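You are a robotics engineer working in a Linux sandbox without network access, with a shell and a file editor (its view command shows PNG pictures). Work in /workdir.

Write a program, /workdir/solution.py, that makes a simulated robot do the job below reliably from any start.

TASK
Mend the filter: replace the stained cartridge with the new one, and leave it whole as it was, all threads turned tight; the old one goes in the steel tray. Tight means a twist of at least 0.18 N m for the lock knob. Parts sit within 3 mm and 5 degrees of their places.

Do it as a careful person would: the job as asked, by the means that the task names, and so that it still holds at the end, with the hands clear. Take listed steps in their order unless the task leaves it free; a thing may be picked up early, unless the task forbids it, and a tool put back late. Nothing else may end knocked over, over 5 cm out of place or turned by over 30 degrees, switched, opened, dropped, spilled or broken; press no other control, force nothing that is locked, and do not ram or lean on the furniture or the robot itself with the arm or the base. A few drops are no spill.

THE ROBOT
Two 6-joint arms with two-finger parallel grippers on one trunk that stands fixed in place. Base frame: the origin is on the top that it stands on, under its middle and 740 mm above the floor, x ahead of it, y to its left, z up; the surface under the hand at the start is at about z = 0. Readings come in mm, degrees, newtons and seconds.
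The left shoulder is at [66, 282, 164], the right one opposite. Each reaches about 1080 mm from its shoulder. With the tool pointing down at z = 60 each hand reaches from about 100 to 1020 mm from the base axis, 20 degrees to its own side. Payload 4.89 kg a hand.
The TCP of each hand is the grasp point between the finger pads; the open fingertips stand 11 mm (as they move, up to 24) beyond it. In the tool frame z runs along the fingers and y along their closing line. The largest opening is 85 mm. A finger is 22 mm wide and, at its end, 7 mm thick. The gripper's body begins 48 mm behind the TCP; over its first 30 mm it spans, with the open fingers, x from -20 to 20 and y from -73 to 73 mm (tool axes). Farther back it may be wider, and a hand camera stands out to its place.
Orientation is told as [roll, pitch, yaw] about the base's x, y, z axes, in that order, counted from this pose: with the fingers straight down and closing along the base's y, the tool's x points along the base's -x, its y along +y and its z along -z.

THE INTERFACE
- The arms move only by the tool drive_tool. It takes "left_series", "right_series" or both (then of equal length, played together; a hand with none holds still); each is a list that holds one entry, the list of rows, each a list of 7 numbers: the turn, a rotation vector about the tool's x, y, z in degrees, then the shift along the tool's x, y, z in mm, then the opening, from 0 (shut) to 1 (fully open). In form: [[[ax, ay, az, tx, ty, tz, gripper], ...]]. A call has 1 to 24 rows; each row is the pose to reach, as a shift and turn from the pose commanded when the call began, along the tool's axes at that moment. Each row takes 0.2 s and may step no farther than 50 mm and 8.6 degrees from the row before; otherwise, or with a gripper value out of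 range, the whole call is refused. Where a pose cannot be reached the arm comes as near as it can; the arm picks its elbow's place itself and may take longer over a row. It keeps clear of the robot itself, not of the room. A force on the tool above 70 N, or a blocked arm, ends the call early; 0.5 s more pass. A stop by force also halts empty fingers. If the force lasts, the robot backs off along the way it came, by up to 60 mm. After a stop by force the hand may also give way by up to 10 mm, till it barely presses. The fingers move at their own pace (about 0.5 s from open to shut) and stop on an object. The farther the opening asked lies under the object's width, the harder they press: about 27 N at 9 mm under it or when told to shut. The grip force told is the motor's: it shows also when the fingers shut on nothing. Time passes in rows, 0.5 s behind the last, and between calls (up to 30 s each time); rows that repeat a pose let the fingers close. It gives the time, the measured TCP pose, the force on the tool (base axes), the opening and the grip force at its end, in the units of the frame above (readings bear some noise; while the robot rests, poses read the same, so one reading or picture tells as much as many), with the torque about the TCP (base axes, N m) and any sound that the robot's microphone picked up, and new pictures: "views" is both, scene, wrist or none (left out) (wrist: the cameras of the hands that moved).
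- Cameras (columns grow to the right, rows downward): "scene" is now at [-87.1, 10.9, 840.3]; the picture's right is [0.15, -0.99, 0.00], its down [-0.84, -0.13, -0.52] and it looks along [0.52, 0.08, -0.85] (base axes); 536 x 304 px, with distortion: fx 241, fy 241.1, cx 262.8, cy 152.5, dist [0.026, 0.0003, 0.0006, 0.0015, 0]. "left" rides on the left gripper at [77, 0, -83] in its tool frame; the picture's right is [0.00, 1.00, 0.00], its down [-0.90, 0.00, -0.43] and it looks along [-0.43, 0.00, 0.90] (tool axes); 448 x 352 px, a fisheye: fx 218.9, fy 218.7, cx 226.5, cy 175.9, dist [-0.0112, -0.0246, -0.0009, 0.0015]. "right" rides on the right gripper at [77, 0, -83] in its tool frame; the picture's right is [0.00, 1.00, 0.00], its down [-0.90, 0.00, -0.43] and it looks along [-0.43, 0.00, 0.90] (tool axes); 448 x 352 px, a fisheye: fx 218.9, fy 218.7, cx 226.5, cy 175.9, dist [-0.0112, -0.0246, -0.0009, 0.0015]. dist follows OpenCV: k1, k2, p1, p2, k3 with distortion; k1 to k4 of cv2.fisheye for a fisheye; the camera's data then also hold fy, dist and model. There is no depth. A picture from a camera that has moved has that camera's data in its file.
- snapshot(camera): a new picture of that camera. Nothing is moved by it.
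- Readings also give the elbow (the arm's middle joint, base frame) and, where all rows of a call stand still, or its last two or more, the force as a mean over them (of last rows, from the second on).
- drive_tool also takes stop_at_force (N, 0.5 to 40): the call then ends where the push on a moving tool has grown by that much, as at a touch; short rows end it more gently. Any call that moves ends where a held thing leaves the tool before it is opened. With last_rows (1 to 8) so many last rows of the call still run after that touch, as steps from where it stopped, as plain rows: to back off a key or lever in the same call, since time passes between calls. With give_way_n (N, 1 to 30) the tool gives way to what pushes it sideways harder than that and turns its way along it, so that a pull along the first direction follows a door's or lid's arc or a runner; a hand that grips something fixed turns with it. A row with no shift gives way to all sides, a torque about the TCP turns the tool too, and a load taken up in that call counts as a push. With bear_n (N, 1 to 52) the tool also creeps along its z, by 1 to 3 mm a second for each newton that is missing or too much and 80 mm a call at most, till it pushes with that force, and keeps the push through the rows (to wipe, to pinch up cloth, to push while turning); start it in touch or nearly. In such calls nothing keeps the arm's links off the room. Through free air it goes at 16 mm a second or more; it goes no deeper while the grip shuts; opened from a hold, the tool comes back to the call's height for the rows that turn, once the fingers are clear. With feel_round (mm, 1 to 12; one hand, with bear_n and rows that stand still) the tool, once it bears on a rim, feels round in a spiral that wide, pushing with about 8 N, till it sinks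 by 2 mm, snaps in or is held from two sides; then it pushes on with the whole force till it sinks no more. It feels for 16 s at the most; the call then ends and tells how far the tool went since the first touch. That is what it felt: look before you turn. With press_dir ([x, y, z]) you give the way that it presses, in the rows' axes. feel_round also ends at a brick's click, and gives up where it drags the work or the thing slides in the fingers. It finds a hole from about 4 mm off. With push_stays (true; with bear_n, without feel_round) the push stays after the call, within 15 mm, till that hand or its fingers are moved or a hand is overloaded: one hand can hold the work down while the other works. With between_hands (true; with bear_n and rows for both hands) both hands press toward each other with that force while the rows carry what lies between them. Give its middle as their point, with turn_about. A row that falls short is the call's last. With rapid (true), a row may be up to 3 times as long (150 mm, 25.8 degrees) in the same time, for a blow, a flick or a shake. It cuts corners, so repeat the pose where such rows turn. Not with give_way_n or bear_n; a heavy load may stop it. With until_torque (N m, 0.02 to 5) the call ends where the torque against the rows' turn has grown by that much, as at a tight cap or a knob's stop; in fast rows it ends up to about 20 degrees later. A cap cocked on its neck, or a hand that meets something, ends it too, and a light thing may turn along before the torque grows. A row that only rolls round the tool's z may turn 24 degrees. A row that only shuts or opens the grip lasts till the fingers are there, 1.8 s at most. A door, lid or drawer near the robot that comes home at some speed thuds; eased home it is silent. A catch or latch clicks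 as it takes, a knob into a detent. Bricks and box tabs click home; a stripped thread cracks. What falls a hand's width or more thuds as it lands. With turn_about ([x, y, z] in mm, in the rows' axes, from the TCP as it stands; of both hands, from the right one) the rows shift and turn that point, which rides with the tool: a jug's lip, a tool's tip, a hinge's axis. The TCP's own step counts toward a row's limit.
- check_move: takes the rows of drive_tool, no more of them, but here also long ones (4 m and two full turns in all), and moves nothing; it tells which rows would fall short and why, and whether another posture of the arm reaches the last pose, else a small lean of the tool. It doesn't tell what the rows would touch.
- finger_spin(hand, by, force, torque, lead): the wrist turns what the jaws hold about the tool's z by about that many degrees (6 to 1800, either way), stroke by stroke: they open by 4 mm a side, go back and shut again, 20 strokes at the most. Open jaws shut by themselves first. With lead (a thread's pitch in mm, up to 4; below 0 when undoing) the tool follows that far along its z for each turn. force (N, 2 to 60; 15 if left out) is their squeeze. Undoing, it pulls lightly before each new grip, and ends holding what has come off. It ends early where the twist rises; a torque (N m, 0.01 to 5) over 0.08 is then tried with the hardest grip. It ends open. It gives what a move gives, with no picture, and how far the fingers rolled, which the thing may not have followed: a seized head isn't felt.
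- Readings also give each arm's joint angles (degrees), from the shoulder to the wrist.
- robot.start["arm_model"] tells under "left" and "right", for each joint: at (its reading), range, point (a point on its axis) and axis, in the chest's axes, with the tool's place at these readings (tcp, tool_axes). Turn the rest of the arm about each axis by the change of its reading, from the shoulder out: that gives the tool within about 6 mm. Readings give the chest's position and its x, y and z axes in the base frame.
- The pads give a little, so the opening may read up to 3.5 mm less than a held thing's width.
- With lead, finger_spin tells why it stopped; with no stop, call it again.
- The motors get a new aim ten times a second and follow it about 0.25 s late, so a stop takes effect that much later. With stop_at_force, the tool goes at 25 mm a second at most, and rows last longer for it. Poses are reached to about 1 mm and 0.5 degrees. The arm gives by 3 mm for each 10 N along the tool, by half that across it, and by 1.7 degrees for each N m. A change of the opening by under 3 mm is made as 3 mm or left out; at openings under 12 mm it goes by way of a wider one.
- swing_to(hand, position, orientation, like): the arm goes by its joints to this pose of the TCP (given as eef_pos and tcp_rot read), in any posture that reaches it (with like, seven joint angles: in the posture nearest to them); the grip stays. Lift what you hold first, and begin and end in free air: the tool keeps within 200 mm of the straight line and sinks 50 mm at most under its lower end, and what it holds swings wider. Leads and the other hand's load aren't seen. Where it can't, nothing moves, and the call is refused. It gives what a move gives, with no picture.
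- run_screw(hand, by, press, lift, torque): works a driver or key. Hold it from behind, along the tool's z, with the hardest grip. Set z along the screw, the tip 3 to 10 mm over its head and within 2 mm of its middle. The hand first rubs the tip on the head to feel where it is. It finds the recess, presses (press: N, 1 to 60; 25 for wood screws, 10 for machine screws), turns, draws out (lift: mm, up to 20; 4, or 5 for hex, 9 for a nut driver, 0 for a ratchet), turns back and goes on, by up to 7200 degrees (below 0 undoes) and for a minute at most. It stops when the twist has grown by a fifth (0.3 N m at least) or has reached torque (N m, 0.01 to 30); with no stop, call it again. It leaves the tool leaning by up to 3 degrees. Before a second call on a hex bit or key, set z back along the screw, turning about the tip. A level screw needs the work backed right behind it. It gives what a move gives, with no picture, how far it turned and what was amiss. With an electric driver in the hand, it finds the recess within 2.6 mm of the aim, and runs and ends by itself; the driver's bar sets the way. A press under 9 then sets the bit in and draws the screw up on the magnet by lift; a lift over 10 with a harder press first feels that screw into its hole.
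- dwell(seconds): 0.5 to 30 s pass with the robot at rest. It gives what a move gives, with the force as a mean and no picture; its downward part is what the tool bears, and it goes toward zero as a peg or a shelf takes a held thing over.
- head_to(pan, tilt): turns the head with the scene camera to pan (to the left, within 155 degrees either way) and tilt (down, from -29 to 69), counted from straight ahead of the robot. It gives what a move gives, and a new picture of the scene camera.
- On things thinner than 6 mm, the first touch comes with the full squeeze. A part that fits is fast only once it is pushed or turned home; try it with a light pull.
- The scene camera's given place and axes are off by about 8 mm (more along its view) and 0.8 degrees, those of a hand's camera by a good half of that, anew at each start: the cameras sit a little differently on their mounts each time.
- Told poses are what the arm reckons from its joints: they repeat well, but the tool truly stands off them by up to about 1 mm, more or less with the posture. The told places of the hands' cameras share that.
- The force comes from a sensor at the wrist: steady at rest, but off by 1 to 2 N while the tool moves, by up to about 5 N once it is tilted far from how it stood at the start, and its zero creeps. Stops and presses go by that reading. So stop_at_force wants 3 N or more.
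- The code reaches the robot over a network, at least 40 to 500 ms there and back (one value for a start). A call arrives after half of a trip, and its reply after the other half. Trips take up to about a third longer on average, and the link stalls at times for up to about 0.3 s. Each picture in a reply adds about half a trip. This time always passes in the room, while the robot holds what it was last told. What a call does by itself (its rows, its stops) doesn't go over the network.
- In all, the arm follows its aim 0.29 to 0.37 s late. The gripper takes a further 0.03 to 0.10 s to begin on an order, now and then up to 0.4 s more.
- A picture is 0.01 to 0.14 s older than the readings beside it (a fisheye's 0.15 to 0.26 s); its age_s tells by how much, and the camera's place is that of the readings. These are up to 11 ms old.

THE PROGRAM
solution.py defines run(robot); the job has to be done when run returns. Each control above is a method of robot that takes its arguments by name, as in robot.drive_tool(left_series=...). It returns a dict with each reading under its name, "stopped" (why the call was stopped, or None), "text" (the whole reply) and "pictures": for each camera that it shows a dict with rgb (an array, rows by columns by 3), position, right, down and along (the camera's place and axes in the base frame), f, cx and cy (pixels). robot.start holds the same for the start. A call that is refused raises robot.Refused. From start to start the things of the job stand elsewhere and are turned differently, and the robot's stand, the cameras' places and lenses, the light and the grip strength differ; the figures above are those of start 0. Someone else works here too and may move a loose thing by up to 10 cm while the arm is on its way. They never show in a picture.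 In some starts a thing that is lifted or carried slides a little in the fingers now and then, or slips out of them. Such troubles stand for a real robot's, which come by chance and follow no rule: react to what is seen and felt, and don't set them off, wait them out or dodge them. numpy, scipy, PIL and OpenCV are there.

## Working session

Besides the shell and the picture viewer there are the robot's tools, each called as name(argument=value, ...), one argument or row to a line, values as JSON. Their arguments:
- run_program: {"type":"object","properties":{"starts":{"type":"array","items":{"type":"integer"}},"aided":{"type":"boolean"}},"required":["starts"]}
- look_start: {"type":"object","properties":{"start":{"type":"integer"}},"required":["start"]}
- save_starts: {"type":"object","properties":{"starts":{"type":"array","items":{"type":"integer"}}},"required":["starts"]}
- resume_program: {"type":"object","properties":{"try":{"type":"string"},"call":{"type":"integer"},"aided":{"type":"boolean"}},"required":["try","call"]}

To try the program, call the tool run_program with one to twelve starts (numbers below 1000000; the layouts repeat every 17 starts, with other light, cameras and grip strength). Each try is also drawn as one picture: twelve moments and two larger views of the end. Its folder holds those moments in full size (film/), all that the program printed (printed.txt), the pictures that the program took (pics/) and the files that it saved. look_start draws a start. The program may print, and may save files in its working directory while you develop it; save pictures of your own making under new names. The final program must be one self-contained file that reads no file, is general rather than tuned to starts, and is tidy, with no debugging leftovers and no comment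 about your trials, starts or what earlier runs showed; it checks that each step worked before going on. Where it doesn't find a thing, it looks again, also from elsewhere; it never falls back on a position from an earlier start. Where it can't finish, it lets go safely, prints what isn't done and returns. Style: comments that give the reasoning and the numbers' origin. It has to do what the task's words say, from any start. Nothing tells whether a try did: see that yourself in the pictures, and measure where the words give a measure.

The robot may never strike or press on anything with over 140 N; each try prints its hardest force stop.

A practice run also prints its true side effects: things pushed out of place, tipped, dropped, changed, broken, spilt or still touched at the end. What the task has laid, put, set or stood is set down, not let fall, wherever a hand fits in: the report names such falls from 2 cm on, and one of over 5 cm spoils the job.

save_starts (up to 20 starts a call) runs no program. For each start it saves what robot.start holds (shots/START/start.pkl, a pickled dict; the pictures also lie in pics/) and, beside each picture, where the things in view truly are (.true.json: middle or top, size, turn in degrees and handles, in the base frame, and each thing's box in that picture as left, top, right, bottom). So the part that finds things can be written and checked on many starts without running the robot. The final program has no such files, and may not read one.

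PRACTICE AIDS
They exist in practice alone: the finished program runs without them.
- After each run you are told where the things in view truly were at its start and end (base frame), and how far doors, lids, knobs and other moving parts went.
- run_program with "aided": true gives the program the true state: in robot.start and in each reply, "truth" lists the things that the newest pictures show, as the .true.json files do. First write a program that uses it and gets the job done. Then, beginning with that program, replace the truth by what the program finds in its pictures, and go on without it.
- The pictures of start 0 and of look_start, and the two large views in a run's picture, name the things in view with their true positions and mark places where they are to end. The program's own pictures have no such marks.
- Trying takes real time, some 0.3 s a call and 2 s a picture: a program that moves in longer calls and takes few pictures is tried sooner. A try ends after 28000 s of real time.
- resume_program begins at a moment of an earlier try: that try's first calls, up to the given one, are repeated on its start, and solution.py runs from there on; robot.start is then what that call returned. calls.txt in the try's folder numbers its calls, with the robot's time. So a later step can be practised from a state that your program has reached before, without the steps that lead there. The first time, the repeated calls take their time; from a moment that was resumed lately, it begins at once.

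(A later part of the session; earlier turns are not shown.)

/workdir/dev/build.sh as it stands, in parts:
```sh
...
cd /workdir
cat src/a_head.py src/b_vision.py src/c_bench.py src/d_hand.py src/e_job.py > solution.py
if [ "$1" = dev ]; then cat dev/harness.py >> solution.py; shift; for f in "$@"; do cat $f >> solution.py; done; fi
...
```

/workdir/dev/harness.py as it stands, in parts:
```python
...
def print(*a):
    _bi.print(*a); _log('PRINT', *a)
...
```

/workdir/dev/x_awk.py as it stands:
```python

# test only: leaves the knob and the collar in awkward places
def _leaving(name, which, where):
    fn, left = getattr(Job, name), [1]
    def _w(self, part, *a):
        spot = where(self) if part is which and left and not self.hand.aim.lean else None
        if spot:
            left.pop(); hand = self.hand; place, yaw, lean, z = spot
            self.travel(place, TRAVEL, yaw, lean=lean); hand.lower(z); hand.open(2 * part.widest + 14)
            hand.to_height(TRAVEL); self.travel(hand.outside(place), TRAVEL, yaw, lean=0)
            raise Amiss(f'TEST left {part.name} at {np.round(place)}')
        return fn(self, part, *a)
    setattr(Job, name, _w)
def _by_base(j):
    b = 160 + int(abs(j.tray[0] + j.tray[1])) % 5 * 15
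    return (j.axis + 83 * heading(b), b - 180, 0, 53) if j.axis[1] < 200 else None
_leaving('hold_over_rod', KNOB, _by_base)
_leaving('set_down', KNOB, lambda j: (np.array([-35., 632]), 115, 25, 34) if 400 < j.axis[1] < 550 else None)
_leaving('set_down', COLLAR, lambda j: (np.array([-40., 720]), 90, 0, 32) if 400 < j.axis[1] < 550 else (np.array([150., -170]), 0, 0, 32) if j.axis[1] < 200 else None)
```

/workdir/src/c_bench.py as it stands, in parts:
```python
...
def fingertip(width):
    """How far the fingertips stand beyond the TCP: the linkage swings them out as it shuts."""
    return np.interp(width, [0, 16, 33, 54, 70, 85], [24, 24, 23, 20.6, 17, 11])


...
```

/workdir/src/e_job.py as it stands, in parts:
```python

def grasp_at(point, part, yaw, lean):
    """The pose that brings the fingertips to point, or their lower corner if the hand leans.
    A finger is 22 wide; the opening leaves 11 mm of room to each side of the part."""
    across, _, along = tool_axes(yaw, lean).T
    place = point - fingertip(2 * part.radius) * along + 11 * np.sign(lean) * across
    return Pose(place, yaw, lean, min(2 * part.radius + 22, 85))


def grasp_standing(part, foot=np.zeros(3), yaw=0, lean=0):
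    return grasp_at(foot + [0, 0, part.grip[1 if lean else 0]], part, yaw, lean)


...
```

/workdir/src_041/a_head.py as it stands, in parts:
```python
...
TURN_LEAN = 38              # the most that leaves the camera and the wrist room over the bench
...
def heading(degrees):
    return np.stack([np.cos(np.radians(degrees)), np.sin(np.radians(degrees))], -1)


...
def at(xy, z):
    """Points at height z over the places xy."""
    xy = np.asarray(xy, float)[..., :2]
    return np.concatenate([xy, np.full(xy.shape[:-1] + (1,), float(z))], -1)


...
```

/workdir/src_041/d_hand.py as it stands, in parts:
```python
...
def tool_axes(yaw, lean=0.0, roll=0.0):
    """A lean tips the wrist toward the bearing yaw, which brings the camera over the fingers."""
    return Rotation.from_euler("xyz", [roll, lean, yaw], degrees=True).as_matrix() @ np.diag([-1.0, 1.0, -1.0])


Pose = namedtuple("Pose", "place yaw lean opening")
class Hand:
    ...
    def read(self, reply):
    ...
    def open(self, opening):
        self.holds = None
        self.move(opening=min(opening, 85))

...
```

```bash
cd /workdir && for s in 120 87 92; do echo == $s; n=$(grep -n "PRINT Trying again: the lock knob slipped" runs/042_start$s/log.txt | head -1 | cut -d: -f1); sed -n "$((n-14)),$((n+1))p" runs/042_start$s/log.txt | cut -c1-260; done
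```

```text
== 120
 366 recover/stand_up/move_out/shift_fallen/lift t=677.3 p=[281.4, 35.0, 34.7] r=[0.2, -22.1, 29.8] F=[0.3, 0.4, -0.6] M=0.01 w=32.9   HELD lock [-0.4, 1.0, -18.7] tilt 0
 367 recover/stand_up/move_out/shift_fallen/lift t=678.9 p=[221.2, 1.0, 35.8] r=[0.3, -21.9, 29.8] F=[0.1, 0.2, 0.0] M=0.01 w=32.9   HELD lock [-0.2, 0.0, -18.8] tilt 0
 368 recover/stand_up/move_out/shift_fallen/lift t=681.4 p=[221.7, 0.8, 210.8] r=[0.3, -21.9, 29.8] F=[0.1, 0.8, -0.4] M=-0.02 w=32.9   HELD lock [-0.7, 0.2, -18.8] tilt 0
 369 recover/stand_up/move_out/shift_fallen/first_of/release/choose/can_reach left hand would fall short: row 5, 6, 7, 8, 9, 10, 11, 12 (row 5: the arm would meet the other arm; short by 3
 370 recover/stand_up/move_out/shift_fallen/first_of/release/choose/can_reach left hand would fall short: row 5, 6, 7, 8, 9, 10, 11, 12 (row 5: the arm would meet the other arm; short by 3
 371 recover/stand_up/move_out/shift_fallen/first_of/release/choose/can_reach left hand would fall short: row 7, 8, 9, 10, 11, 12, 13 (row 7: the arm would meet the other arm; short by 31.
 372 recover/stand_up/move_out/shift_fallen/first_of/release/choose/can_reach left hand would fall short: row 12, 13, 14, 15, 16, 17, 18, 19 (row 12: joint 6 at its end (1 is at the should
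 373 recover/stand_up/move_out/shift_fallen/first_of/release/choose/can_reach left hand would fall short: row 12, 13, 14, 15, 16, 17, 18 (row 12: joint 6 at its end (1 is at the shoulder);
 374 recover/stand_up/move_out/shift_fallen/first_of/release/choose/can_reach left hand would fall short: row 12, 13, 14, 15, 16, 17 (row 12: joint 6 at its end (1 is at the shoulder); sho
 375 recover/stand_up/move_out/shift_fallen/first_of/release/choose/can_reach every row is in reach
 376 recover/stand_up/move_out/shift_fallen/first_of/release/choose/can_reach every row is in reach
 377 recover/stand_up/move_out/shift_fallen/put/travel t=686.4 p=[213.4, -30.7, 210.5] r=[-0.3, -21.9, -72.2] F=[0.6, 0.5, -0.7] M=-0.01 w=32.9   HELD lock [-0.4, 0.7, -18.5] tilt 1
 378 recover/stand_up/move_out/shift_fallen/put/lower t=693.5 p=[213.0, -30.2, 48.5] r=[-0.4, -21.9, -72.1] F=[0.4, 0.5, -0.5] M=0.01 w=32.9   HELD lock [0.0, 0.2, -18.5] tilt 1
 379 recover/stand_up/move_out/shift_fallen/put t=697.0 p=[234.1, -96.8, 48.0] r=[-0.4, -21.9, -72.1] F=[0.6, 0.7, -0.3] M=-0.01 w=26.2   HELD lock [5.9, 1.8, -39.0] tilt 0
PRINT Trying again: the lock knob slipped out of the fingers.
 380 recover/let_go/open t=698.1 p=[234.1, -96.8, 48.0] r=[-0.4, -21.9, -72.1] F=[0.9, 0.6, -0.4] M=-0.03 w=48.6   
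== 87
   # fit_hole [lock knob [275.43  97.46] 18] -> [276.43  97.22]
   # find_upright [lock knob [275.43  97.46] 20 0] -> [[0.67 [274.93  98.46]] [0.28 [291.43  86.46]]]
   # fit_hole [lock knob [275.43  97.46] 18] -> [275.69  98.43]
PRINT   found lock knob [276.  98.   9.] None TRUE [277.0, 97.0, 9.0] tilt 0
   # plan [lock knob [275.69  97.59   0.  ] 0] -> None
   ## on_its_head [lock knob [275.69  97.59   9.  ]] TRUE [277.0, 97.0, 9.0] tilt 0 None
 307 recover/stand_up/move_out/choose/can_reach every row is in reach
 308 recover/stand_up/move_out/shift_fallen/grip_fallen/come_to/travel t=578.7 p=[210.4, 114.7, 240.1] r=[0.0, -22.4, -14.7] F=[-0.4, -0.7, 0.3] M=0.04 w=64.1   
 309 recover/stand_up/move_out/shift_fallen/grip_fallen/come_to/lower t=587.8 p=[210.5, 115.0, 26.8] r=[0.0, -22.3, -14.9] F=[-0.9, -0.5, 0.3] M=0.02 w=64.1   
 310 recover/stand_up/move_out/shift_fallen/grip_fallen t=591.3 p=[277.9, 97.0, 27.4] r=[0.0, -22.3, -14.9] F=[-0.7, -0.1, -0.1] M=0.0 w=64.1   
 311 recover/stand_up/move_out/shift_fallen/grip_fallen/grip t=592.6 p=[277.8, 97.0, 27.5] r=[0.0, -22.3, -14.9] F=[-1.0, 0.1, 0.1] M=0.0 w=32.8   
 312 recover/stand_up/move_out/shift_fallen/lift t=593.6 p=[278.1, 97.3, 35.8] r=[0.0, -22.3, -14.9] F=[-0.4, 0.0, -0.6] M=-0.01 w=32.8   HELD lock [-1.1, 0.7, -18.8] tilt 1
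 313 recover/stand_up/move_out/shift_fallen/lift t=595.1 p=[210.0, 115.1, 35.5] r=[0.0, -22.3, -14.9] F=[0.0, -0.2, -0.6] M=0.0 w=32.8   HELD lock [-1.0, -0.1, -18.5] tilt 1
 314 recover/stand_up/move_out/shift_fallen/lift t=597.3 p=[209.9, 115.3, 194.7] r=[0.0, -22.3, -14.9] F=[-0.9, -0.3, 0.0] M=0.01 w=0.0 stopped in row 9 (left hand): the held thing left the tool; the commanded pose is now the measured one ['heard: thud'] HELD 
PRINT Trying again: the lock knob slipped out of the fingers.
 315 recover/let_go/open t=598.3 p=[210.0, 115.3, 194.6] r=[0.0, -22.3, -14.9] F=[-0.9, -0.3, 0.0] M=0.01 w=22.0   
== 92
 232 recover/stand_up/move_out/shift_fallen/first_of/release/choose/can_reach left hand would fall short: row 13, 14, 15, 16, 17, 18, 19, 20, 21, 22, 23 (row 13: joint 6 at its end (1 is a
 233 recover/stand_up/move_out/shift_fallen/first_of/release/choose/can_reach left hand would fall short: row 12, 13, 14, 15, 16, 17, 18, 19, 20, 21, 22 (row 12: joint 6 at its end (1 is a
 234 recover/stand_up/move_out/shift_fallen/first_of/release/choose/can_reach left hand would fall short: row 12, 13, 14, 15, 16, 17, 18, 19, 20, 21 (row 12: joint 6 at its end (1 is at th
 235 recover/stand_up/move_out/shift_fallen/first_of/release/choose/can_reach left hand would fall short: row 12, 13, 14, 15, 16, 17, 18, 19, 20 (row 12: joint 6 at its end (1 is at the sh
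 236 recover/stand_up/move_out/shift_fallen/first_of/release/choose/can_reach left hand would fall short: row 12, 13, 14, 15, 16, 17, 18, 19 (row 12: joint 6 at its end (1 is at the should
 237 recover/stand_up/move_out/shift_fallen/first_of/release/choose/can_reach every row is in reach
 238 recover/stand_up/move_out/shift_fallen/first_of/release/choose/can_reach every row is in reach
 239 recover/stand_up/move_out/shift_fallen/first_of/release/choose/can_reach every row is in reach
 240 recover/stand_up/move_out/shift_fallen/first_of/release/choose/can_reach every row is in reach
 241 recover/stand_up/move_out/shift_fallen/first_of/release/choose/can_reach every row is in reach
 242 recover/stand_up/move_out/shift_fallen/first_of/release/choose/can_reach every row is in reach
 243 recover/stand_up/move_out/shift_fallen/first_of/release/choose/can_reach every row is in reach
 244 recover/stand_up/move_out/shift_fallen/first_of/release/choose/can_reach every row is in reach
 245 recover/stand_up/move_out/shift_fallen/put/travel t=340.5 p=[-29.1, 678.3, 210.4] r=[0.1, -22.0, -94.5] F=[0.6, -0.5, -0.2] M=-0.02 w=0.0 stopped in row 5 (left hand): the held thing left the tool; the commanded pose is now the measured one  HELD lock [-4
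PRINT Trying again: the lock knob slipped out of the fingers.
 246 recover/let_go/open t=342.3 p=[-29.1, 678.2, 210.3] r=[0.1, -22.0, -94.5] F=[0.5, -0.4, -0.6] M=-0.01 w=22.0   
```

```bash
cd /workdir && cp -r src src_042 && python - <<'E'
p='src/e_job.py'; s=open(p).read()
old=s[s.index('def grasp_at('):s.index('def grasp_standing(')]
new='''def grasp_at(point, part, yaw, lean):
    """The pose that brings the fingertips to point, or their lower corner if the hand leans.
    A finger is 22 wide; the opening leaves 11 mm of room to each side of the part. A hand that
    leans only a little stops short, or it would hold the part by the pads' very edge."""
    across, _, along = tool_axes(yaw, lean).T
    short = at(np.clip((TURN_LEAN - abs(lean)) / 25, 0, 1) * heading(yaw), 0)
    place = point - fingertip(2 * part.radius) * along + 11 * np.sign(lean) * (across + short)
    return Pose(place, yaw, lean, min(2 * part.radius + 22, 85))


'''
open(p,'w').write(s.replace(old,new))
E
dev/build.sh dev dev/x_awk.py && python - <<'E'
import sys; sys.path.insert(0,'/workdir')
import numpy as np, solution as S
for lean in (0,20,22,-22,30,38,-38,42):
    g=S.grasp_at(np.array([0,0,3.]),S.KNOB,0,lean)
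    ax=S.tool_axes(0,lean)
    # contact line in tool frame
    pts=(np.array([[0,0,4.],[0,0,11],[0,0,18]])-g.place)@ax
    print(lean,g.place.round(1),pts[:,[0,2]].round(1).tolist(), S.fingertip(33))
E
```

```text
1596 solution.py
0 [ 0.  0. 26.] [[0.0, 22.0], [0.0, 15.0], [0.0, 8.0]] 23.0
20 [ 5.4  0.  28.4] [[-3.2, 24.8], [-0.8, 18.2], [1.6, 11.6]] 23.0
22 [ 5.5  0.  28.4] [[-4.1, 24.7], [-1.5, 18.2], [1.1, 11.7]] 23.0
-22 [-5.5  0.  28.4] [[4.1, 24.7], [1.5, 18.2], [-1.1, 11.7]] 23.0
30 [ 5.5  0.  28.4] [[-7.5, 23.9], [-4.0, 17.8], [-0.5, 11.8]] 23.0
38 [ 5.5  0.  27.9] [[-10.4, 22.2], [-6.1, 16.7], [-1.8, 11.2]] 23.0
-38 [-5.5  0.  27.9] [[10.4, 22.2], [6.1, 16.7], [1.8, 11.2]] 23.0
42 [ 7.2  0.  27.5] [[-10.3, 22.3], [-5.6, 17.1], [-1.0, 11.9]] 23.0
```

run_program(
  starts=[120,87,92,90],
  aided=true,
)

```text
start 120: the program ran to its end; ended at 857 s after 373 calls; force stops 0; side effects: none; picture: runs/043_start120/film.png
truly, at the start (base frame, mm): new cartridge middle [207.0, 19.0, 38.0], turned 9.0 degrees; filter housing middle [355.0, 70.0, 87.0], turned -90.0 degrees; lock knob middle [355.0, 70.0, 159.0], turned -90.0 degrees; stained cartridge middle [355.0, 70.0, 70.0], turned -90.0 degrees; filter scrap top [339.0, 294.0, 4.0], turned -83.0 degrees; leaflet middle [569.0, 208.0, 133.0], turned -93.0 degrees; cup peg middle [385.0, 600.0, 48.0], turned 90.0 degrees; cup peg middle [385.0, 675.0, 48.0], turned 90.0 degrees; cup peg middle [320.0, 600.0, 48.0], turned 90.0 degrees
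truly, at the end (base frame, mm): new cartridge middle [207.0, 19.0, 38.0], turned 9.0 degrees; filter housing middle [401.0, -17.0, 39.0], turned 115.0 degrees; sealing collar middle [355.0, 70.0, 118.0], turned -89.0 degrees; lock knob middle [284.0, -70.0, 9.0], turned -105.0 degrees; stained cartridge middle [355.0, 71.0, 70.0], turned -89.0 degrees; filter scrap top [339.0, 294.0, 4.0], turned -83.0 degrees; leaflet middle [569.0, 208.0, 133.0], turned -93.0 degrees; enamel dish middle [415.0, -305.0, 25.0], turned -90.0 degrees; cucumber piece middle [306.0, -305.0, 21.0], turned -90.0 degrees; leaflet middle [614.0, -520.0, 133.0], turned -90.0 degrees; cucumber piece middle [244.0, -305.0, 21.0], turned -90.0 degrees; bamboo board middle [275.0, -305.0, 5.0], turned -90.0 degrees; steel tray middle [339.0, 294.0, 14.0], turned -83.0 degrees
Trying again: the housing slipped out of the fingers.
Trying again: the housing slipped out of the fingers.
  found housing [ 306. -122.   39.] [-1.  -0.2  0. ] TRUE [305.0, -120.0, 38.0] tilt 90
Trying again: the housing slipped out of the fingers.
  found housing [402. -20.  39.] [-0.9 -0.4  0. ] TRUE [401.0, -17.0, 39.0] tilt 90
  found housing [402. -19.  39.] [-0.9 -0.4  0. ] TRUE [401.0, -17.0, 39.0] tilt 90
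  found housing [402. -19.  39.] [-0.9 -0.4  0. ] TRUE [401.0, -17.0, 39.0] tilt 90
  found housing [402. -20.  39.] [-0.9 -0.4  0. ] TRUE [401.0, -17.0, 39.0] tilt 90
  found housing [402. -20.  39.] [-0.9 -0.4  0. ] TRUE [401.0, -17.0, 39.0] tilt 90
  found housing [402. -20.  39.] [-0.9 -0.4  0. ] TRUE [401.0, -17.0, 39.0] tilt 90
  found housing [402. -19.  39.] [-0.9 -0.4  0. ] TRUE [401.0, -17.0, 39.0] tilt 90
Stopped: the fallen housing is nowhere that the hand can get at it. Not done: take off the housing; check the camera on the housing; take off the sealing collar; put the stained cartridge in the steel tray; put in the new cartridge; press on the sealing collar; put on the housing; screw the lock knob tight.

start 87: the program ran to its end; ended at 1270 s after 598 calls; force stops 0; side effects: none; picture: runs/043_start87/film.png
truly, at the start (base frame, mm): new cartridge middle [379.0, -68.0, 38.0], turned -26.0 degrees; filter housing middle [355.0, 70.0, 87.0], turned -90.0 degrees; lock knob middle [355.0, 70.0, 159.0], turned -90.0 degrees; stained cartridge middle [355.0, 70.0, 70.0], turned -90.0 degrees; filter scrap top [409.0, 236.0, 4.0], turned -94.0 degrees; leaflet middle [596.0, 151.0, 133.0], turned -89.0 degrees; enamel dish middle [415.0, -305.0, 25.0], turned -90.0 degrees; cucumber piece middle [306.0, -305.0, 21.0], turned -90.0 degrees; cup peg middle [385.0, 600.0, 48.0], turned 90.0 degrees; steel tray middle [409.0, 236.0, 14.0], turned -94.0 degrees
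truly, at the end (base frame, mm): new cartridge middle [355.0, 69.0, 70.0], turned -105.0 degrees; filter housing middle [355.0, 70.0, 87.0], turned -96.0 degrees; lock knob middle [355.0, 70.0, 159.0], turned 145.0 degrees; stained cartridge middle [405.0, 235.0, 42.0], turned -93.0 degrees; filter scrap top [409.0, 236.0, 4.0], turned -94.0 degrees; steel tray middle [409.0, 236.0, 14.0], turned -94.0 degrees; leaflet middle [596.0, 151.0, 133.0], turned -89.0 degrees; leaflet middle [614.0, -520.0, 133.0], turned -90.0 degrees; enamel dish middle [415.0, -305.0, 25.0], turned -90.0 degrees; press frame middle [395.0, -520.0, 62.0], turned -90.0 degrees; cucumber piece middle [306.0, -305.0, 21.0], turned -90.0 degrees; yoke bar middle [260.0, -520.0, 8.0], turned -90.0 degrees; cucumber piece middle [244.0, -305.0, 21.0], turned -90.0 degrees; bamboo board middle [275.0, -305.0, 5.0], turned -90.0 degrees
Trying again: the left arm fell short of its aim.
Trying again: the new cartridge slipped out of the fingers.
  found new cartr [378. -94.  27.] [-0.2  1.   0. ] TRUE [378.0, -94.0, 27.0] tilt 90
Trying again: the new cartridge slipped out of the fingers.
  found new cartr [371. -94.  27.] [-0.2  1.   0. ] TRUE [371.0, -95.0, 27.0] tilt 90
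  found new cartr [ 437. -122.   27.] [0.9 0.3 0. ] TRUE [437.0, -122.0, 27.0] tilt 90
  found new cartr [ 494. -110.   38.] None TRUE [495.0, -110.0, 38.0] tilt 0
Trying again: the housing slipped out of the fingers.
  found housing [205. 156.  63.] None TRUE [205.0, 156.0, 63.0] tilt 0
Trying again: TEST left lock knob at [273.  56.].
  found lock knob [274.  54.   9.] None TRUE [275.0, 55.0, 9.0] tilt 0
  found lock knob [235. -95.   9.] None TRUE [235.0, -96.0, 9.0] tilt 0
Done: the filter is whole and tight, with the new cartridge in it and the old one in the tray.

start 92: the program ran to its end; ended at 2068 s after 882 calls; force stops 0; side effects: none; picture: runs/043_start92/film.png
truly, at the start (base frame, mm): new cartridge middle [299.0, 299.0, 38.0], turned -179.0 degrees; filter housing middle [305.0, 470.0, 87.0], turned -90.0 degrees; sealing collar middle [305.0, 470.0, 116.0], turned -90.0 degrees; lock knob middle [305.0, 470.0, 159.0], turned -90.0 degrees; stained cartridge middle [305.0, 470.0, 70.0], turned -90.0 degrees; filter scrap top [250.0, 659.0, 4.0], turned -92.0 degrees; chopstick cup middle [180.0, 1070.0, 40.0], turned -90.0 degrees; cup peg middle [270.0, 1075.0, 48.0], turned 90.0 degrees; cup peg middle [335.0, 1075.0, 48.0], turned 90.0 degrees; cup peg middle [270.0, 1000.0, 48.0], turned 90.0 degrees; cup divider middle [150.0, 985.0, 47.0], turned -90.0 degrees; scourer dish middle [80.0, 1075.0, 14.0], turned 90.0 degrees; cup peg middle [335.0, 1000.0, 48.0], turned 90.0 degrees; leaflet middle [564.0, -120.0, 133.0], turned -90.0 degrees; enamel dish middle [365.0, 95.0, 25.0], turned -90.0 degrees; leaflet middle [514.0, 1280.0, 133.0], turned -90.0 degrees
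truly, at the end (base frame, mm): new cartridge middle [305.0, 470.0, 70.0], turned -179.0 degrees; filter housing middle [306.0, 470.0, 87.0], turned -91.0 degrees; lock knob middle [305.0, 470.0, 159.0], turned -10.0 degrees; stained cartridge middle [247.0, 662.0, 42.0], turned -90.0 degrees; filter scrap top [250.0, 659.0, 4.0], turned -92.0 degrees; leaflet middle [512.0, 425.0, 133.0], turned -88.0 degrees; steel tray middle [250.0, 659.0, 14.0], turned -92.0 degrees; leaflet middle [564.0, -120.0, 133.0], turned -90.0 degrees; enamel dish middle [365.0, 95.0, 25.0], turned -90.0 degrees; press frame middle [345.0, -120.0, 62.0], turned -90.0 degrees; cucumber piece middle [256.0, 95.0, 21.0], turned -90.0 degrees; cucumber piece middle [194.0, 95.0, 21.0], turned -90.0 degrees
Trying again: the lock knob slipped out of the fingers.
  found lock knob [361. 600.   9.] None TRUE [360.0, 599.0, 9.0] tilt 180
  found lock knob [ 65. 821.   9.] None TRUE [64.0, 820.0, 9.0] tilt 180
  found lock knob [ 47. 763.  16.] [ 0.9 -0.5  0. ] TRUE [48.0, 762.0, 16.0] tilt 90
  found lock knob [ 33. 760.  16.] [0.7 0.7 0. ] TRUE [37.0, 762.0, 16.0] tilt 90
  found lock knob [ 48. 759.   9.] None TRUE [47.0, 758.0, 9.0] tilt 180
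Trying again: the lock knob slipped out of the fingers.
  found lock knob [-28. 689.  16.] [ 0.3 -1.   0. ] TRUE [-23.0, 686.0, 16.0] tilt 90
Trying again: the fallen lock knob isn't between the fingers.
  found lock knob [-28. 690.  16.] [ 1.  -0.2  0. ] TRUE [-28.0, 689.0, 16.0] tilt 90
  found lock knob [ 35. 761.  16.] [0.8 0.6 0. ] TRUE [39.0, 762.0, 16.0] tilt 90
  found lock knob [ 37. 756.   9.] None TRUE [36.0, 755.0, 9.0] tilt 180
Trying again: the lock knob slipped out of the fingers.
  found lock knob [-47. 798.  16.] [ 0.9 -0.4  0. ] TRUE [-45.0, 797.0, 16.0] tilt 90
  found lock knob [ 37. 761.   9.] None TRUE [37.0, 761.0, 9.0] tilt 0
Trying again: TEST left sealing collar at [-40. 720.].
  found sealing c [123. 762.   9.] None TRUE [122.0, 761.0, 9.0] tilt 0
Done: the filter is whole and tight, with the new cartridge in it and the old one in the tray.

start 90: the program ran to its end; ended at 928 s after 522 calls; force stops 0; side effects: none; picture: runs/043_start90/film.png
truly, at the start (base frame, mm): new cartridge middle [218.0, 384.0, 38.0], turned -166.0 degrees; filter housing middle [305.0, 520.0, 87.0], turned -90.0 degrees; lock knob middle [305.0, 520.0, 159.0], turned -90.0 degrees; stained cartridge middle [305.0, 520.0, 70.0], turned -90.0 degrees; filter scrap top [227.0, 688.0, 4.0], turned -106.0 degrees; leaflet middle [564.0, -70.0, 133.0], turned -90.0 degrees; leaflet middle [528.0, 583.0, 133.0], turned -81.0 degrees; enamel dish middle [365.0, 145.0, 25.0], turned -90.0 degrees; press frame middle [345.0, -70.0, 62.0], turned -90.0 degrees
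truly, at the end (base frame, mm): new cartridge middle [305.0, 521.0, 70.0], turned 179.0 degrees; filter housing middle [306.0, 520.0, 87.0], turned -90.0 degrees; lock knob middle [305.0, 520.0, 159.0], turned 92.0 degrees; stained cartridge middle [230.0, 688.0, 42.0], turned -90.0 degrees; filter scrap top [227.0, 688.0, 4.0], turned -106.0 degrees; leaflet middle [528.0, 583.0, 133.0], turned -81.0 degrees; steel tray middle [227.0, 688.0, 14.0], turned -106.0 degrees; leaflet middle [564.0, -70.0, 133.0], turned -90.0 degrees; enamel dish middle [365.0, 145.0, 25.0], turned -90.0 degrees; press frame middle [345.0, -70.0, 62.0], turned -90.0 degrees; cucumber piece middle [256.0, 145.0, 21.0], turned -90.0 degrees; cucumber piece middle [194.0, 145.0, 21.0], turned -90.0 degrees
Trying again: TEST left lock knob at [-35. 632.].
  found lock knob [-31. 623.   9.] None TRUE [-29.0, 621.0, 9.0] tilt 0
  found lock knob [ 21. 766.   9.] None TRUE [22.0, 766.0, 9.0] tilt 0
Trying again: TEST left sealing collar at [-40. 720.].
  found sealing c [-40. 720.   9.] None TRUE [-39.0, 720.0, 9.0] tilt 0
Done: the filter is whole and tight, with the new cartridge in it and the old one in the tray.
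```

```bash
cd /workdir && for r in 043_start87 042_start87 042_start120; do echo == $r; n=$(grep -n "PRINT Trying again: the left arm fell short" runs/$r/log.txt | head -1 | cut -d: -f1); sed -n "$((n-7)),$((n+9))p" runs/$r/log.txt | cut -c1-330; done
```

```text
== 043_start87
 131 remove/take_off/grip_on_rod/touch/lower t=231.0 p=[355.4, 69.7, 139.9] r=[0.1, 0.2, 2.7] F=[-0.8, -0.1, 0.2] M=0.0 w=52.4   
 132 remove/take_off/grip_on_rod/touch/lower t=232.3 p=[355.2, 69.8, 135.6] r=[0.1, 0.2, 2.7] F=[-0.1, -0.3, 0.0] M=0.0 w=52.4   
 133 remove/take_off/grip_on_rod/grip t=234.2 p=[355.2, 69.9, 135.8] r=[0.1, 0.2, 3.0] F=[-0.1, 0.1, 0.4] M=0.01 w=30.1   
 134 remove/take_off t=237.8 p=[354.4, 70.3, 211.7] r=[0.1, 0.1, 3.0] F=[-0.6, -0.8, -0.6] M=-0.01 w=30.1  ['heard: pop'] HELD sealing [-0.4, -0.3, -19.7] tilt 0
 135 remove/park/travel t=239.1 p=[355.5, 70.2, 239.6] r=[0.1, 0.1, 3.0] F=[-0.3, -0.1, 0.2] M=0.0 w=30.1   HELD sealing [-0.5, -0.2, -19.6] tilt 0
 136 remove/park/travel t=242.9 p=[149.4, -169.9, 240.2] r=[-0.2, -0.1, 0.3] F=[-0.1, -0.5, -0.2] M=0.0 w=30.1   HELD sealing [-0.4, -0.1, -19.2] tilt 0
 137 remove/park/lower t=244.9 p=[149.6, -169.7, 212.9] r=[-0.1, 0.0, -0.2] F=[-0.4, -0.3, 0.4] M=0.02 w=30.1   HELD sealing [-0.6, -0.3, -19.9] tilt 0
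PRINT Trying again: the left arm fell short of its aim.
 138 recover/let_go t=245.8 p=[149.6, -169.7, 213.0] r=[-0.1, 0.0, -0.2] F=[-0.5, 0.0, 0.4] M=0.01 w=30.1   HELD sealing [-0.6, -0.3, -20.0] tilt 0
 139 recover/let_go/park/set_down/plan/choose/can_reach every row is in reach
   # plan [sealing collar [ 289.17 -149.92    0.  ] 0.00] -> Pose([ 289.17 -149.92   29.18],3,0,52)
 140 recover/let_go/park/set_down/put/travel t=249.5 p=[289.5, -150.1, 213.0] r=[-0.1, -0.1, 2.9] F=[-0.3, -0.4, 0.0] M=0.0 w=30.1   HELD sealing [-0.5, 0.1, -20.0] tilt 0
 141 recover/let_go/park/set_down/put/lower t=257.0 p=[288.9, -150.2, 41.4] r=[-0.1, -0.1, 2.9] F=[-0.3, -0.5, 0.2] M=0.0 w=30.1   HELD sealing [0.1, 0.2, -19.4] tilt 0
 142 recover/let_go/park/set_down/put t=257.9 p=[288.9, -150.2, 41.6] r=[-0.1, -0.1, 2.9] F=[-0.2, -0.5, 0.0] M=0.0 w=30.1   HELD sealing [0.1, 0.2, -19.6] tilt 0
 143 recover/let_go/park/set_down/put/touch/lower t=258.9 p=[288.7, -150.0, 33.1] r=[-0.1, -0.1, 2.9] F=[0.0, -0.1, 0.5] M=-0.01 w=30.1   HELD sealing [0.3, 0.0, -20.1] tilt 0
 144 recover/let_go/park/set_down/put/touch/lower t=260.8 p=[289.2, -150.6, 28.7] r=[-0.1, -0.1, 2.9] F=[-0.4, -0.1, 0.8] M=0.0 w=30.1 TOUCH  HELD sealing [-0.2, -0.4, -19.7] tilt 0
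 145 recover/let_go/park/set_down/put/open t=262.2 p=[289.2, -150.6, 28.7] r=[-0.1, -0.1, 2.9] F=[-0.1, -0.4, 0.4] M=-0.01 w=52.0   
== 042_start87
 131 remove/take_off/grip_on_rod/touch/lower t=232.3 p=[354.6, 69.7, 140.1] r=[0.2, -0.2, 0.1] F=[-0.3, -0.4, 0.9] M=0.01 w=52.4   
 132 remove/take_off/grip_on_rod/touch/lower t=233.6 p=[354.6, 69.7, 136.8] r=[0.2, -0.2, 0.1] F=[0.1, 0.0, 0.4] M=0.01 w=52.4   
 133 remove/take_off/grip_on_rod/grip t=235.1 p=[354.6, 69.7, 136.8] r=[0.2, -0.2, 0.1] F=[-0.2, -0.2, 0.1] M=0.0 w=30.1  ['heard: pop'] 
 134 remove/take_off t=238.8 p=[354.3, 70.3, 211.0] r=[0.1, 0.2, 0.1] F=[-0.2, 0.0, -0.4] M=-0.01 w=30.1   HELD sealing [0.7, -0.3, -21.0] tilt 0
 135 remove/park/travel t=240.1 p=[354.9, 70.2, 240.0] r=[0.1, 0.2, 0.1] F=[-0.5, -0.8, -0.1] M=-0.01 w=30.1   HELD sealing [0.1, -0.2, -21.0] tilt 0
 136 remove/park/travel t=243.9 p=[149.9, -170.1, 239.9] r=[0.1, 0.2, 0.1] F=[-0.3, -0.4, -0.2] M=0.0 w=30.1   HELD sealing [0.1, 0.1, -20.9] tilt 0
 137 remove/park/lower t=245.9 p=[150.0, -169.9, 213.0] r=[0.1, 0.2, 0.1] F=[-0.3, 0.0, 0.5] M=0.01 w=30.1   HELD sealing [0.0, -0.1, -21.0] tilt 0
PRINT Trying again: the left arm fell short of its aim.
 138 recover/let_go t=246.8 p=[150.2, -169.8, 211.9] r=[0.1, 0.2, 0.1] F=[0.1, -0.3, 0.1] M=0.0 w=30.1   HELD sealing [-0.2, -0.2, -20.9] tilt 0
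 139 recover/let_go/park/set_down/plan/choose/can_reach every row is in reach
   # plan [sealing collar [ 289.25 -149.85    0.  ] 0.00] -> Pose([ 289.25 -149.85   29.18],0,0,52)
 140 recover/let_go/park/set_down/put/travel t=250.2 p=[289.6, -149.6, 212.1] r=[0.0, -0.1, 0.1] F=[-0.3, -0.6, 0.3] M=0.0 w=29.2   HELD sealing [0.4, -0.4, -20.1] tilt 0
 141 recover/let_go/park/set_down/put/lower t=254.4 p=[289.2, -150.0, 120.0] r=[0.0, -0.2, 0.1] F=[-0.7, -0.7, 0.4] M=0.0 w=0.0 stopped in row 10 (left hand): the held thing left the tool; the commanded pose is now the measured one ['heard: thud'] HELD sealing [-0.2, 0.0, -111.0] tilt 0
PRINT Trying again: the sealing collar slipped out of the fingers.
 142 recover/let_go/open t=255.4 p=[289.1, -150.0, 119.9] r=[0.0, -0.1, 0.1] F=[-0.8, -0.6, 0.7] M=0.01 w=22.0   
 143 recover/let_go t=256.7 p=[288.7, -149.8, 240.6] r=[0.0, -0.2, 0.1] F=[-0.6, -0.5, 0.1] M=0.0 w=22.0   
 144 recover/feel_for/travel t=258.6 p=[353.7, 69.9, 240.2] r=[-0.2, -0.1, 0.1] F=[-0.4, -0.1, 0.0] M=-0.01 w=16.0   
== 042_start120
 132 remove/take_off/grip_on_rod/touch/lower t=233.5 p=[354.9, 70.4, 140.5] r=[-0.1, -0.2, 2.8] F=[0.4, 0.1, -0.6] M=0.03 w=52.1   
 133 remove/take_off/grip_on_rod/touch/lower t=234.8 p=[355.4, 70.2, 136.0] r=[-0.1, -0.2, 2.8] F=[0.7, 0.1, -0.5] M=0.03 w=52.1   
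 134 remove/take_off/grip_on_rod/grip t=236.2 p=[355.4, 70.1, 136.3] r=[-0.1, -0.2, 2.8] F=[0.4, 0.1, -0.2] M=0.02 w=30.1   
 135 remove/take_off t=239.9 p=[354.9, 70.1, 211.0] r=[-0.1, -0.2, 2.8] F=[-0.1, -0.2, -0.7] M=0.0 w=30.1  ['heard: pop'] HELD sealing [0.1, -0.1, -20.0] tilt 0
 136 remove/park/travel t=241.2 p=[355.7, 70.3, 240.2] r=[-0.1, -0.2, 2.8] F=[0.3, -0.4, -0.8] M=0.0 w=30.1   HELD sealing [-0.7, -0.3, -20.2] tilt 0
 137 remove/park/travel t=245.1 p=[149.9, -169.9, 240.7] r=[-0.2, 0.0, -0.1] F=[0.7, 0.5, -0.6] M=0.02 w=30.1   HELD sealing [-0.9, -0.1, -19.7] tilt 0
 138 remove/park/lower t=246.8 p=[150.1, -169.8, 214.2] r=[-0.2, 0.1, -0.1] F=[0.6, 0.0, -0.6] M=0.03 w=30.1   HELD sealing [-0.1, -0.2, -20.2] tilt 0
PRINT Trying again: the left arm fell short of its aim.
 139 recover/let_go t=247.7 p=[150.1, -169.7, 214.2] r=[-0.2, 0.1, -0.1] F=[0.5, 0.1, -0.8] M=0.03 w=30.1   HELD sealing [-0.1, -0.3, -20.2] tilt 0
 140 recover/let_go/park/set_down/plan/choose/can_reach every row is in reach
   # plan [sealing collar [219.25 139.43   0.  ] 0.00] -> Pose([219.25 139.43  29.18],3,0,52)
 141 recover/let_go/park/set_down/put/travel t=252.7 p=[219.0, 139.8, 213.9] r=[-0.1, 0.1, 2.8] F=[0.8, -0.2, -1.0] M=0.01 w=28.3   HELD sealing [-1.0, 0.2, -19.9] tilt 0
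 142 recover/let_go/park/set_down/put/lower t=260.2 p=[219.4, 139.4, 42.4] r=[-0.1, 0.1, 2.8] F=[-0.1, -0.1, -0.3] M=0.02 w=28.3   HELD sealing [-0.4, 0.6, -19.4] tilt 0
 143 recover/let_go/park/set_down/put t=261.1 p=[219.3, 139.4, 42.3] r=[0.0, 0.1, 2.8] F=[0.0, -0.2, -0.2] M=0.03 w=28.3   HELD sealing [-0.3, 0.6, -19.3] tilt 0
 144 recover/let_go/park/set_down/put/touch/lower t=262.2 p=[219.1, 139.7, 34.0] r=[0.0, 0.1, 2.8] F=[0.7, 0.1, -0.5] M=0.02 w=28.3   HELD sealing [-0.1, 0.3, -20.0] tilt 0
 145 recover/let_go/park/set_down/put/touch/lower t=263.8 p=[219.2, 139.5, 29.0] r=[0.0, 0.1, 2.8] F=[0.7, 0.1, -0.2] M=0.03 w=28.3 TOUCH  HELD sealing [-0.2, 0.5, -20.0] tilt 0
 146 recover/let_go/park/set_down/put/open t=264.9 p=[219.2, 139.5, 28.9] r=[0.0, 0.1, 2.8] F=[0.9, 0.2, -0.5] M=0.02 w=52.5   
```

View /workdir/runs/043_start120/film.png

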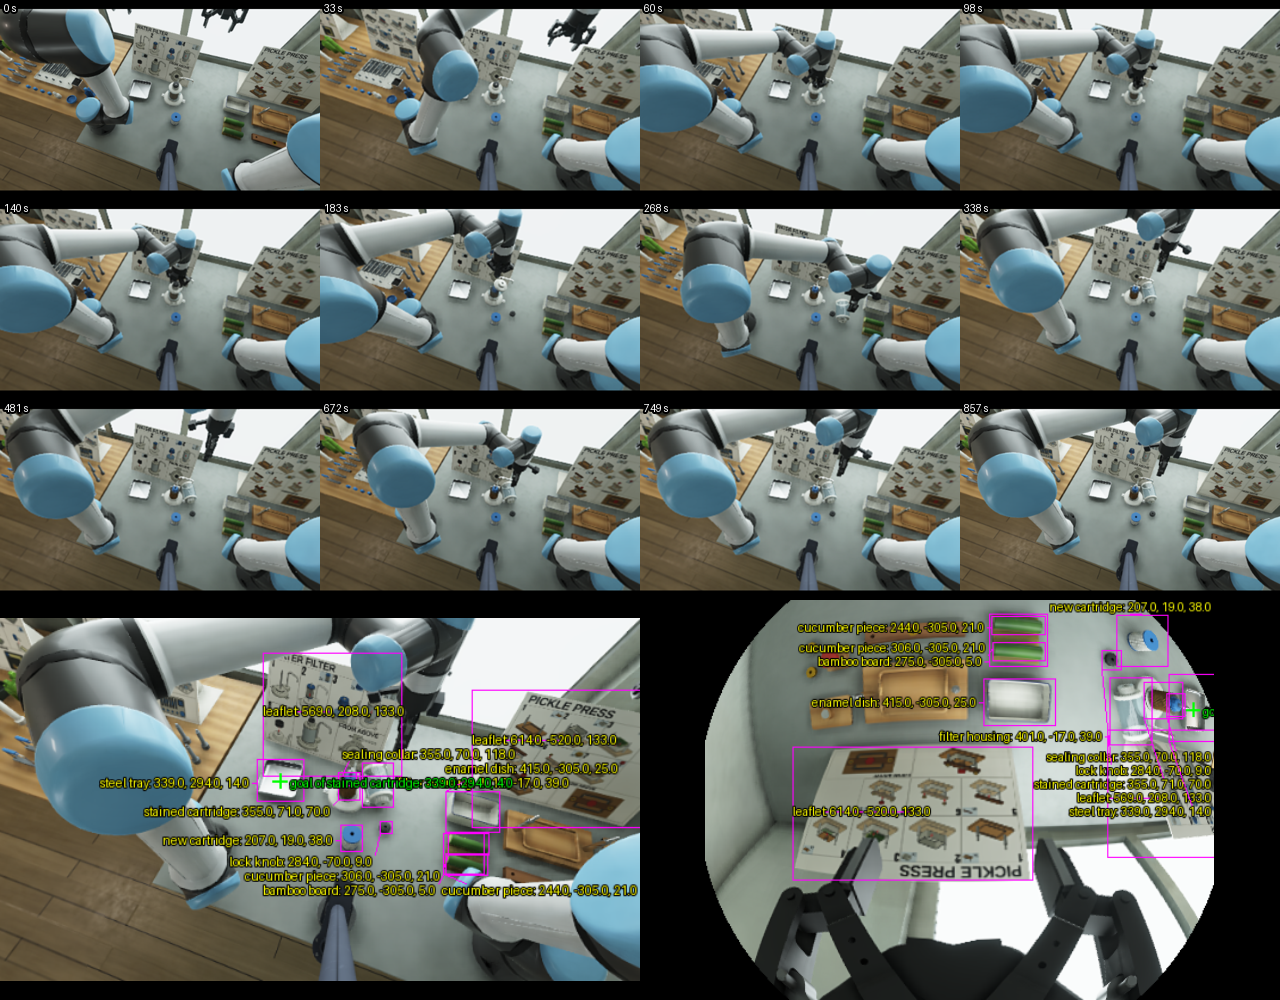

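```bash
cd /workdir && r=043_start120; grep -n "PRINT" runs/$r/log.txt | cut -c1-120 | head -8; n=$(grep -n "PRINT Trying again: the housing slipped" runs/$r/log.txt | sed -n 3p | cut -d: -f1); sed -n "$((n-14)),$((n+1))p" runs/$r/log.txt | cut -c1-250; echo ...; n=$(grep -n "found housing \[402" runs/$r/log.txt | head -1 | cut -d: -f1); sed -n "$n,$((n+14))p" runs/$r/log.txt | cut -c1-250; cat src/c_bench.py
```

```text
138:PRINT Trying again: the housing slipped out of the fingers.
157:PRINT Trying again: the housing slipped out of the fingers.
213:PRINT   found housing [ 306. -122.   39.] [-1.  -0.2  0. ] TRUE [305.0, -120.0, 38.0] tilt 90
221:PRINT Trying again: the housing slipped out of the fingers.
278:PRINT   found housing [402. -20.  39.] [-0.9 -0.4  0. ] TRUE [401.0, -17.0, 39.0] tilt 90
348:PRINT   found housing [402. -19.  39.] [-0.9 -0.4  0. ] TRUE [401.0, -17.0, 39.0] tilt 90
401:PRINT   found housing [402. -19.  39.] [-0.9 -0.4  0. ] TRUE [401.0, -17.0, 39.0] tilt 90
463:PRINT   found housing [402. -20.  39.] [-0.9 -0.4  0. ] TRUE [401.0, -17.0, 39.0] tilt 90
   # find_upright [housing [ 304.34 -122.46] 20 0] -> []
   # fit_hole [housing [ 304.34 -122.46] 126] -> None
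   # find_upright [housing [ 304.34 -122.46] 20 0] -> [[0.26 [ 291.84 -127.46]]]
   # fit_hole [housing [ 304.34 -122.46] 126] -> None
   # fit_hole [housing [ 291.84 -127.46] 126] -> None
   # find_lying [[] housing <25>] -> [0.84 [ 305.83 -121.78   39.  ] [-0.98 -0.2   0.  ]]
PRINT   found housing [ 306. -122.   39.] [-1.  -0.2  0. ] TRUE [305.0, -120.0, 38.0] tilt 90
 154 recover/stand_up/move_out/choose/can_reach every row is in reach
 155 recover/stand_up/move_out/shift_fallen/grip_fallen/come_to/travel t=277.1 p=[304.0, -122.3, 240.2] r=[-0.7, -0.1, 93.3] F=[0.9, -0.1, -0.4] M=0.0 w=85.0   
 156 recover/stand_up/move_out/shift_fallen/grip_fallen/come_to/travel t=280.0 p=[305.5, -121.7, 239.9] r=[-0.3, -0.5, 11.9] F=[0.3, 0.4, -0.7] M=0.02 w=85.0   
 157 recover/stand_up/move_out/shift_fallen/grip_fallen/come_to/lower t=287.4 p=[306.6, -121.8, 71.7] r=[-0.3, -0.5, 12.0] F=[0.8, 0.2, -0.7] M=0.03 w=85.0   
 158 recover/stand_up/move_out/shift_fallen/grip_fallen t=289.7 p=[306.9, -121.7, 35.8] r=[-0.3, -0.5, 12.0] F=[0.6, 0.0, -0.5] M=0.04 w=85.0   
 159 recover/stand_up/move_out/shift_fallen/grip_fallen/grip t=291.6 p=[306.9, -121.7, 36.1] r=[-0.2, -0.6, 12.0] F=[0.2, 0.2, -0.3] M=0.02 w=76.6   
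 160 recover/stand_up/move_out/shift_fallen/lift t=294.6 p=[305.6, -121.9, 244.6] r=[0.0, -0.6, 12.0] F=[0.6, 0.1, -0.9] M=0.02 w=0.0 stopped in row 11 (left hand): the held thing left the tool; the commanded pose is now the measured one ['heard: thu
PRINT Trying again: the housing slipped out of the fingers.
 161 recover/let_go/open t=295.5 p=[305.7, -122.0, 244.5] r=[-0.2, -0.1, 12.0] F=[0.4, 0.1, -0.6] M=0.01 w=22.0   
...
PRINT   found housing [402. -20.  39.] [-0.9 -0.4  0. ] TRUE [401.0, -17.0, 39.0] tilt 90
   # find_lying [[] housing <409>] -> [0.45 [ 132.86 -321.67   39.  ] [ 0.83 -0.56  0.  ]]
 195 recover/stand_up/_search/search/look_from/travel t=382.3 p=[415.5, -12.1, 390.2] r=[0.0, -0.1, -86.9] F=[0.6, 0.6, -0.3] M=0.01 w=85.0   
 196 recover/stand_up/_search/search/look_from/travel t=385.1 p=[475.3, 290.2, 389.3] r=[-0.2, 0.0, 0.1] F=[0.4, 0.0, -0.2] M=0.01 w=85.0   
 197 recover/stand_up/_search/search/look_from/look/picture t=386.0 p=[475.3, 290.0, 389.3] r=[0.0, 0.0, 0.0] F=[0.4, 0.1, -0.2] M=0.02 w=85.0   
   PIC 25_ecover-stand_up-_search-search new:[207, 19, 38] filter:[401, -17, 39]/tilt90 sealing:[355, 70, 118] lock:[284, -70, 9] stained:[355, 71, 70] steel:[339, 294, 14]
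   # find_upright [housing [396.99 296.16] 260] -> [[0.68 [544.99 400.66]] [0.34 [535.99 330.16]] [0.32 [637.99 321.16]] [0.28 [502.99 360.16]]]
   # find_lying [[] housing <201>] -> [0.51 [439.14 176.17  39.  ] [ 0.98 -0.18  0.  ]]
 198 recover/stand_up/_search/search/close_views/first_of/choose/can_reach every row is in reach
 199 recover/stand_up/_search/search/close_views/travel t=394.8 p=[439.4, 176.1, 240.0] r=[0.0, -0.1, 3.2] F=[0.0, 0.1, -0.4] M=0.02 w=85.0   
 200 recover/stand_up/_search/search/close_views/lower t=398.2 p=[439.4, 176.0, 171.4] r=[-0.2, -0.1, 3.2] F=[0.4, 0.6, 0.1] M=0.02 w=85.0   
 201 recover/stand_up/_search/search/close_views/look/picture t=399.1 p=[439.4, 176.1, 171.4] r=[-0.2, -0.1, 3.2] F=[0.6, 0.5, 0.3] M=0.02 w=85.0   
   PIC 26__up-_search-search-close_views new:[207, 19, 38] filter:[401, -17, 39]/tilt90 sealing:[355, 70, 118] lock:[284, -70, 9] stained:[355, 71, 70] steel:[339, 294, 14]
 202 recover/stand_up/_search/search/close_views/first_of/choose/can_reach every row is in reach
 203 recover/stand_up/_search/search/close_views/travel t=401.2 p=[439.0, 176.1, 289.8] r=[-0.2, -0.2, 3.2] F=[0.4, 0.6, -0.8] M=0.01 w=85.0   


# ----------------------------------------------------------------------------------- room

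def fingertip(width):
    """How far the fingertips stand beyond the TCP: the linkage swings them out as it shuts."""
    return np.interp(width, [0, 16, 33, 54, 70, 85], [24, 24, 23, 20.6, 17, 11])


def box(x, y, z, spacing=12):
    sides = [np.linspace(a, b, int(abs(b - a) / spacing) + 2) for a, b in (x, y, z)]
    return np.stack(np.meshgrid(*sides), -1).reshape(-1, 3)


def hand_points(width):
    """Points that fill the hand at this opening, in its own axes."""
    half, tip = width / 2, fingertip(width)
    finger = np.vstack([box((-11, 11), (half, half + 8), (tip, tip - 15)),
                        box((-12, 12), (half, half + 14), (tip - 15, tip - 37)),
                        box((-19, 19), (half, half + 28), (tip - 45, -48))])
    body = box((-46, 46), (-46, 46), (-78, -280), 24)
    body[:, :2] *= 46 / np.maximum(apart(body, (0, 0)), 46)[:, None]            # it is round
    return np.vstack([finger, finger * [1, -1, 1], body,
                      box((-20, 20), (-half - 30, half + 30), (-48, -78), 15),  # palm and knuckles
                      box((40, 97), (-20, 20), (-68, -110), 15)])               # camera


class Bench:
    """What stands where. Known things are sets of upright cylinders (x, y, radius, foot, top);
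    everything else is the ground on which no picture showed bare bench."""

    def __init__(self, axis, spout):
        self.grid = Grid(axis - [400, 520], axis + [250, 520], 5)
        self.rest = self.unseen = None
        # Toward the spout's foot and to the left of that: the base with its lugs, the stack,
        # the spout's block, inlet and riser, its arch and its outlet.
        shape = [(0, 0, 63, 0, 24), (0, 72, 13, 0, 12), (0, -72, 13, 0, 12), (0, 0, 39, 0, 168),
                 (76, 0, 24, 0, 32), (76, 28, 12, 0, 24), (76, 0, 9, 0, 140), (76, -90, 10, 102, 140)]
        shape += [(76, side, 10, 125, 142) for side in range(-10, -90, -10)]
        self.things = {"filter": self.turned(shape, axis, spout)}

    @staticmethod
    def turned(shape, place, turn):
        shape = np.array(shape, float)
        shape[:, :2] = place + shape[:, :1] * heading(turn) + shape[:, 1:2] * heading(turn + 90)
        return shape

    def set_part(self, part, place):
        self.things[part] = self.turned([(0, 0, part.widest, 0, part.height)], place, 0)

    def set_tray(self, place, turn):
        wall = [(TRAY_HALF, along, 5, 0, TRAY_RIM) for along in np.linspace(-60, 60, 11)]
        self.things["tray"] = np.vstack([self.turned(wall, place, turn + side) for side in range(0, 360, 90)])
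        self.tray_floor = self.turned([(0, 0, TRAY_HALF, 0, TRAY_FLOOR)], place, 0)

    def cylinders(self, without=None):
        return np.vstack([shape for thing, shape in self.things.items() if thing is not without])

    def map_rest(self, views):
        """Ground is free where any view shows bare bench or one of the low known things on it;
        a tall one hides ground that other views must tell. rest is the distance from all other ground."""
        known = np.vstack([self.cylinders(), self.tray_floor])
        low = known[(known[:, 3] == 0) & (known[:, 4] < 40)]
        free, seen = np.zeros((2, *self.grid.xy.shape[:2]), bool)
        for view in views:
            free |= self.ground(view, (view.bare | view.silhouette(low, 20)) & view.lit)  # 20: the shadow
            seen |= self.ground(view, ndimage.binary_erosion(view.lit, iterations=20))    # the rim is dim
        for x, y, radius, foot, _ in self.cylinders():
            free |= (apart(self.grid.xy, (x, y)) < radius + 22) & (foot == 0)
        self.unseen = ~seen
        self.set_free(ndimage.binary_closing(free, np.ones((5, 5))))  # what is under 25 wide is a shadow's edge

    def extend(self, view):
        """A part may roll to ground that was out of sight for the map. There, bare bench in
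        this view is free, and so is the place of a lone thing amid it."""
        self.set_free((self.rest > 0) | (self.unseen & self.ground(view, ndimage.binary_fill_holes(view.bare))))

    def ground(self, view, pixels):
        return view.sample(pixels, at(self.grid.xy, 0)) > 0.5

    def set_free(self, free):
        self.rest = (ndimage.distance_transform_edt(free) - ndimage.distance_transform_edt(~free)) * self.grid.cell

    def is_ground(self, place):
        return self.rest is None or self.from_rest(place) > -30

    def from_rest(self, points):
        cells = np.moveaxis((points[..., None, :2] - self.grid.xy[0, 0]) / self.grid.cell, -1, 0)
        return ndimage.map_coordinates(self.rest, cells, order=1, mode="nearest")[..., 0]

    def from_things(self, points, without=None):
        room = np.inf
        for x, y, radius, foot, top in self.cylinders(without):
            beside = np.maximum(apart(points, (x, y)) - radius, 0)
            over = np.maximum(np.maximum(points[..., 2] - top, foot - points[..., 2]), 0)
            room = np.minimum(room, np.hypot(beside, over))
        return room

    def clearance(self, points, without=None):
        """Each point's distance from everything but one part. The things of the other kits
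        are up to 50 high and the leaflets lean back, so the rest is taken to narrow upward."""
        room = self.from_rest(points) + 0.35 * np.maximum(points[..., 2] - 50, 0)
        room = np.maximum(room, 12 + 0.2 * room)  # shadows widen things by 20: there it may go by feel
        window = self.grid.xy[-1, 0, 0] + 100     # it isn't far behind the map
        return np.minimum(np.minimum(room, window - points[..., 0]), self.from_things(points, without))
```

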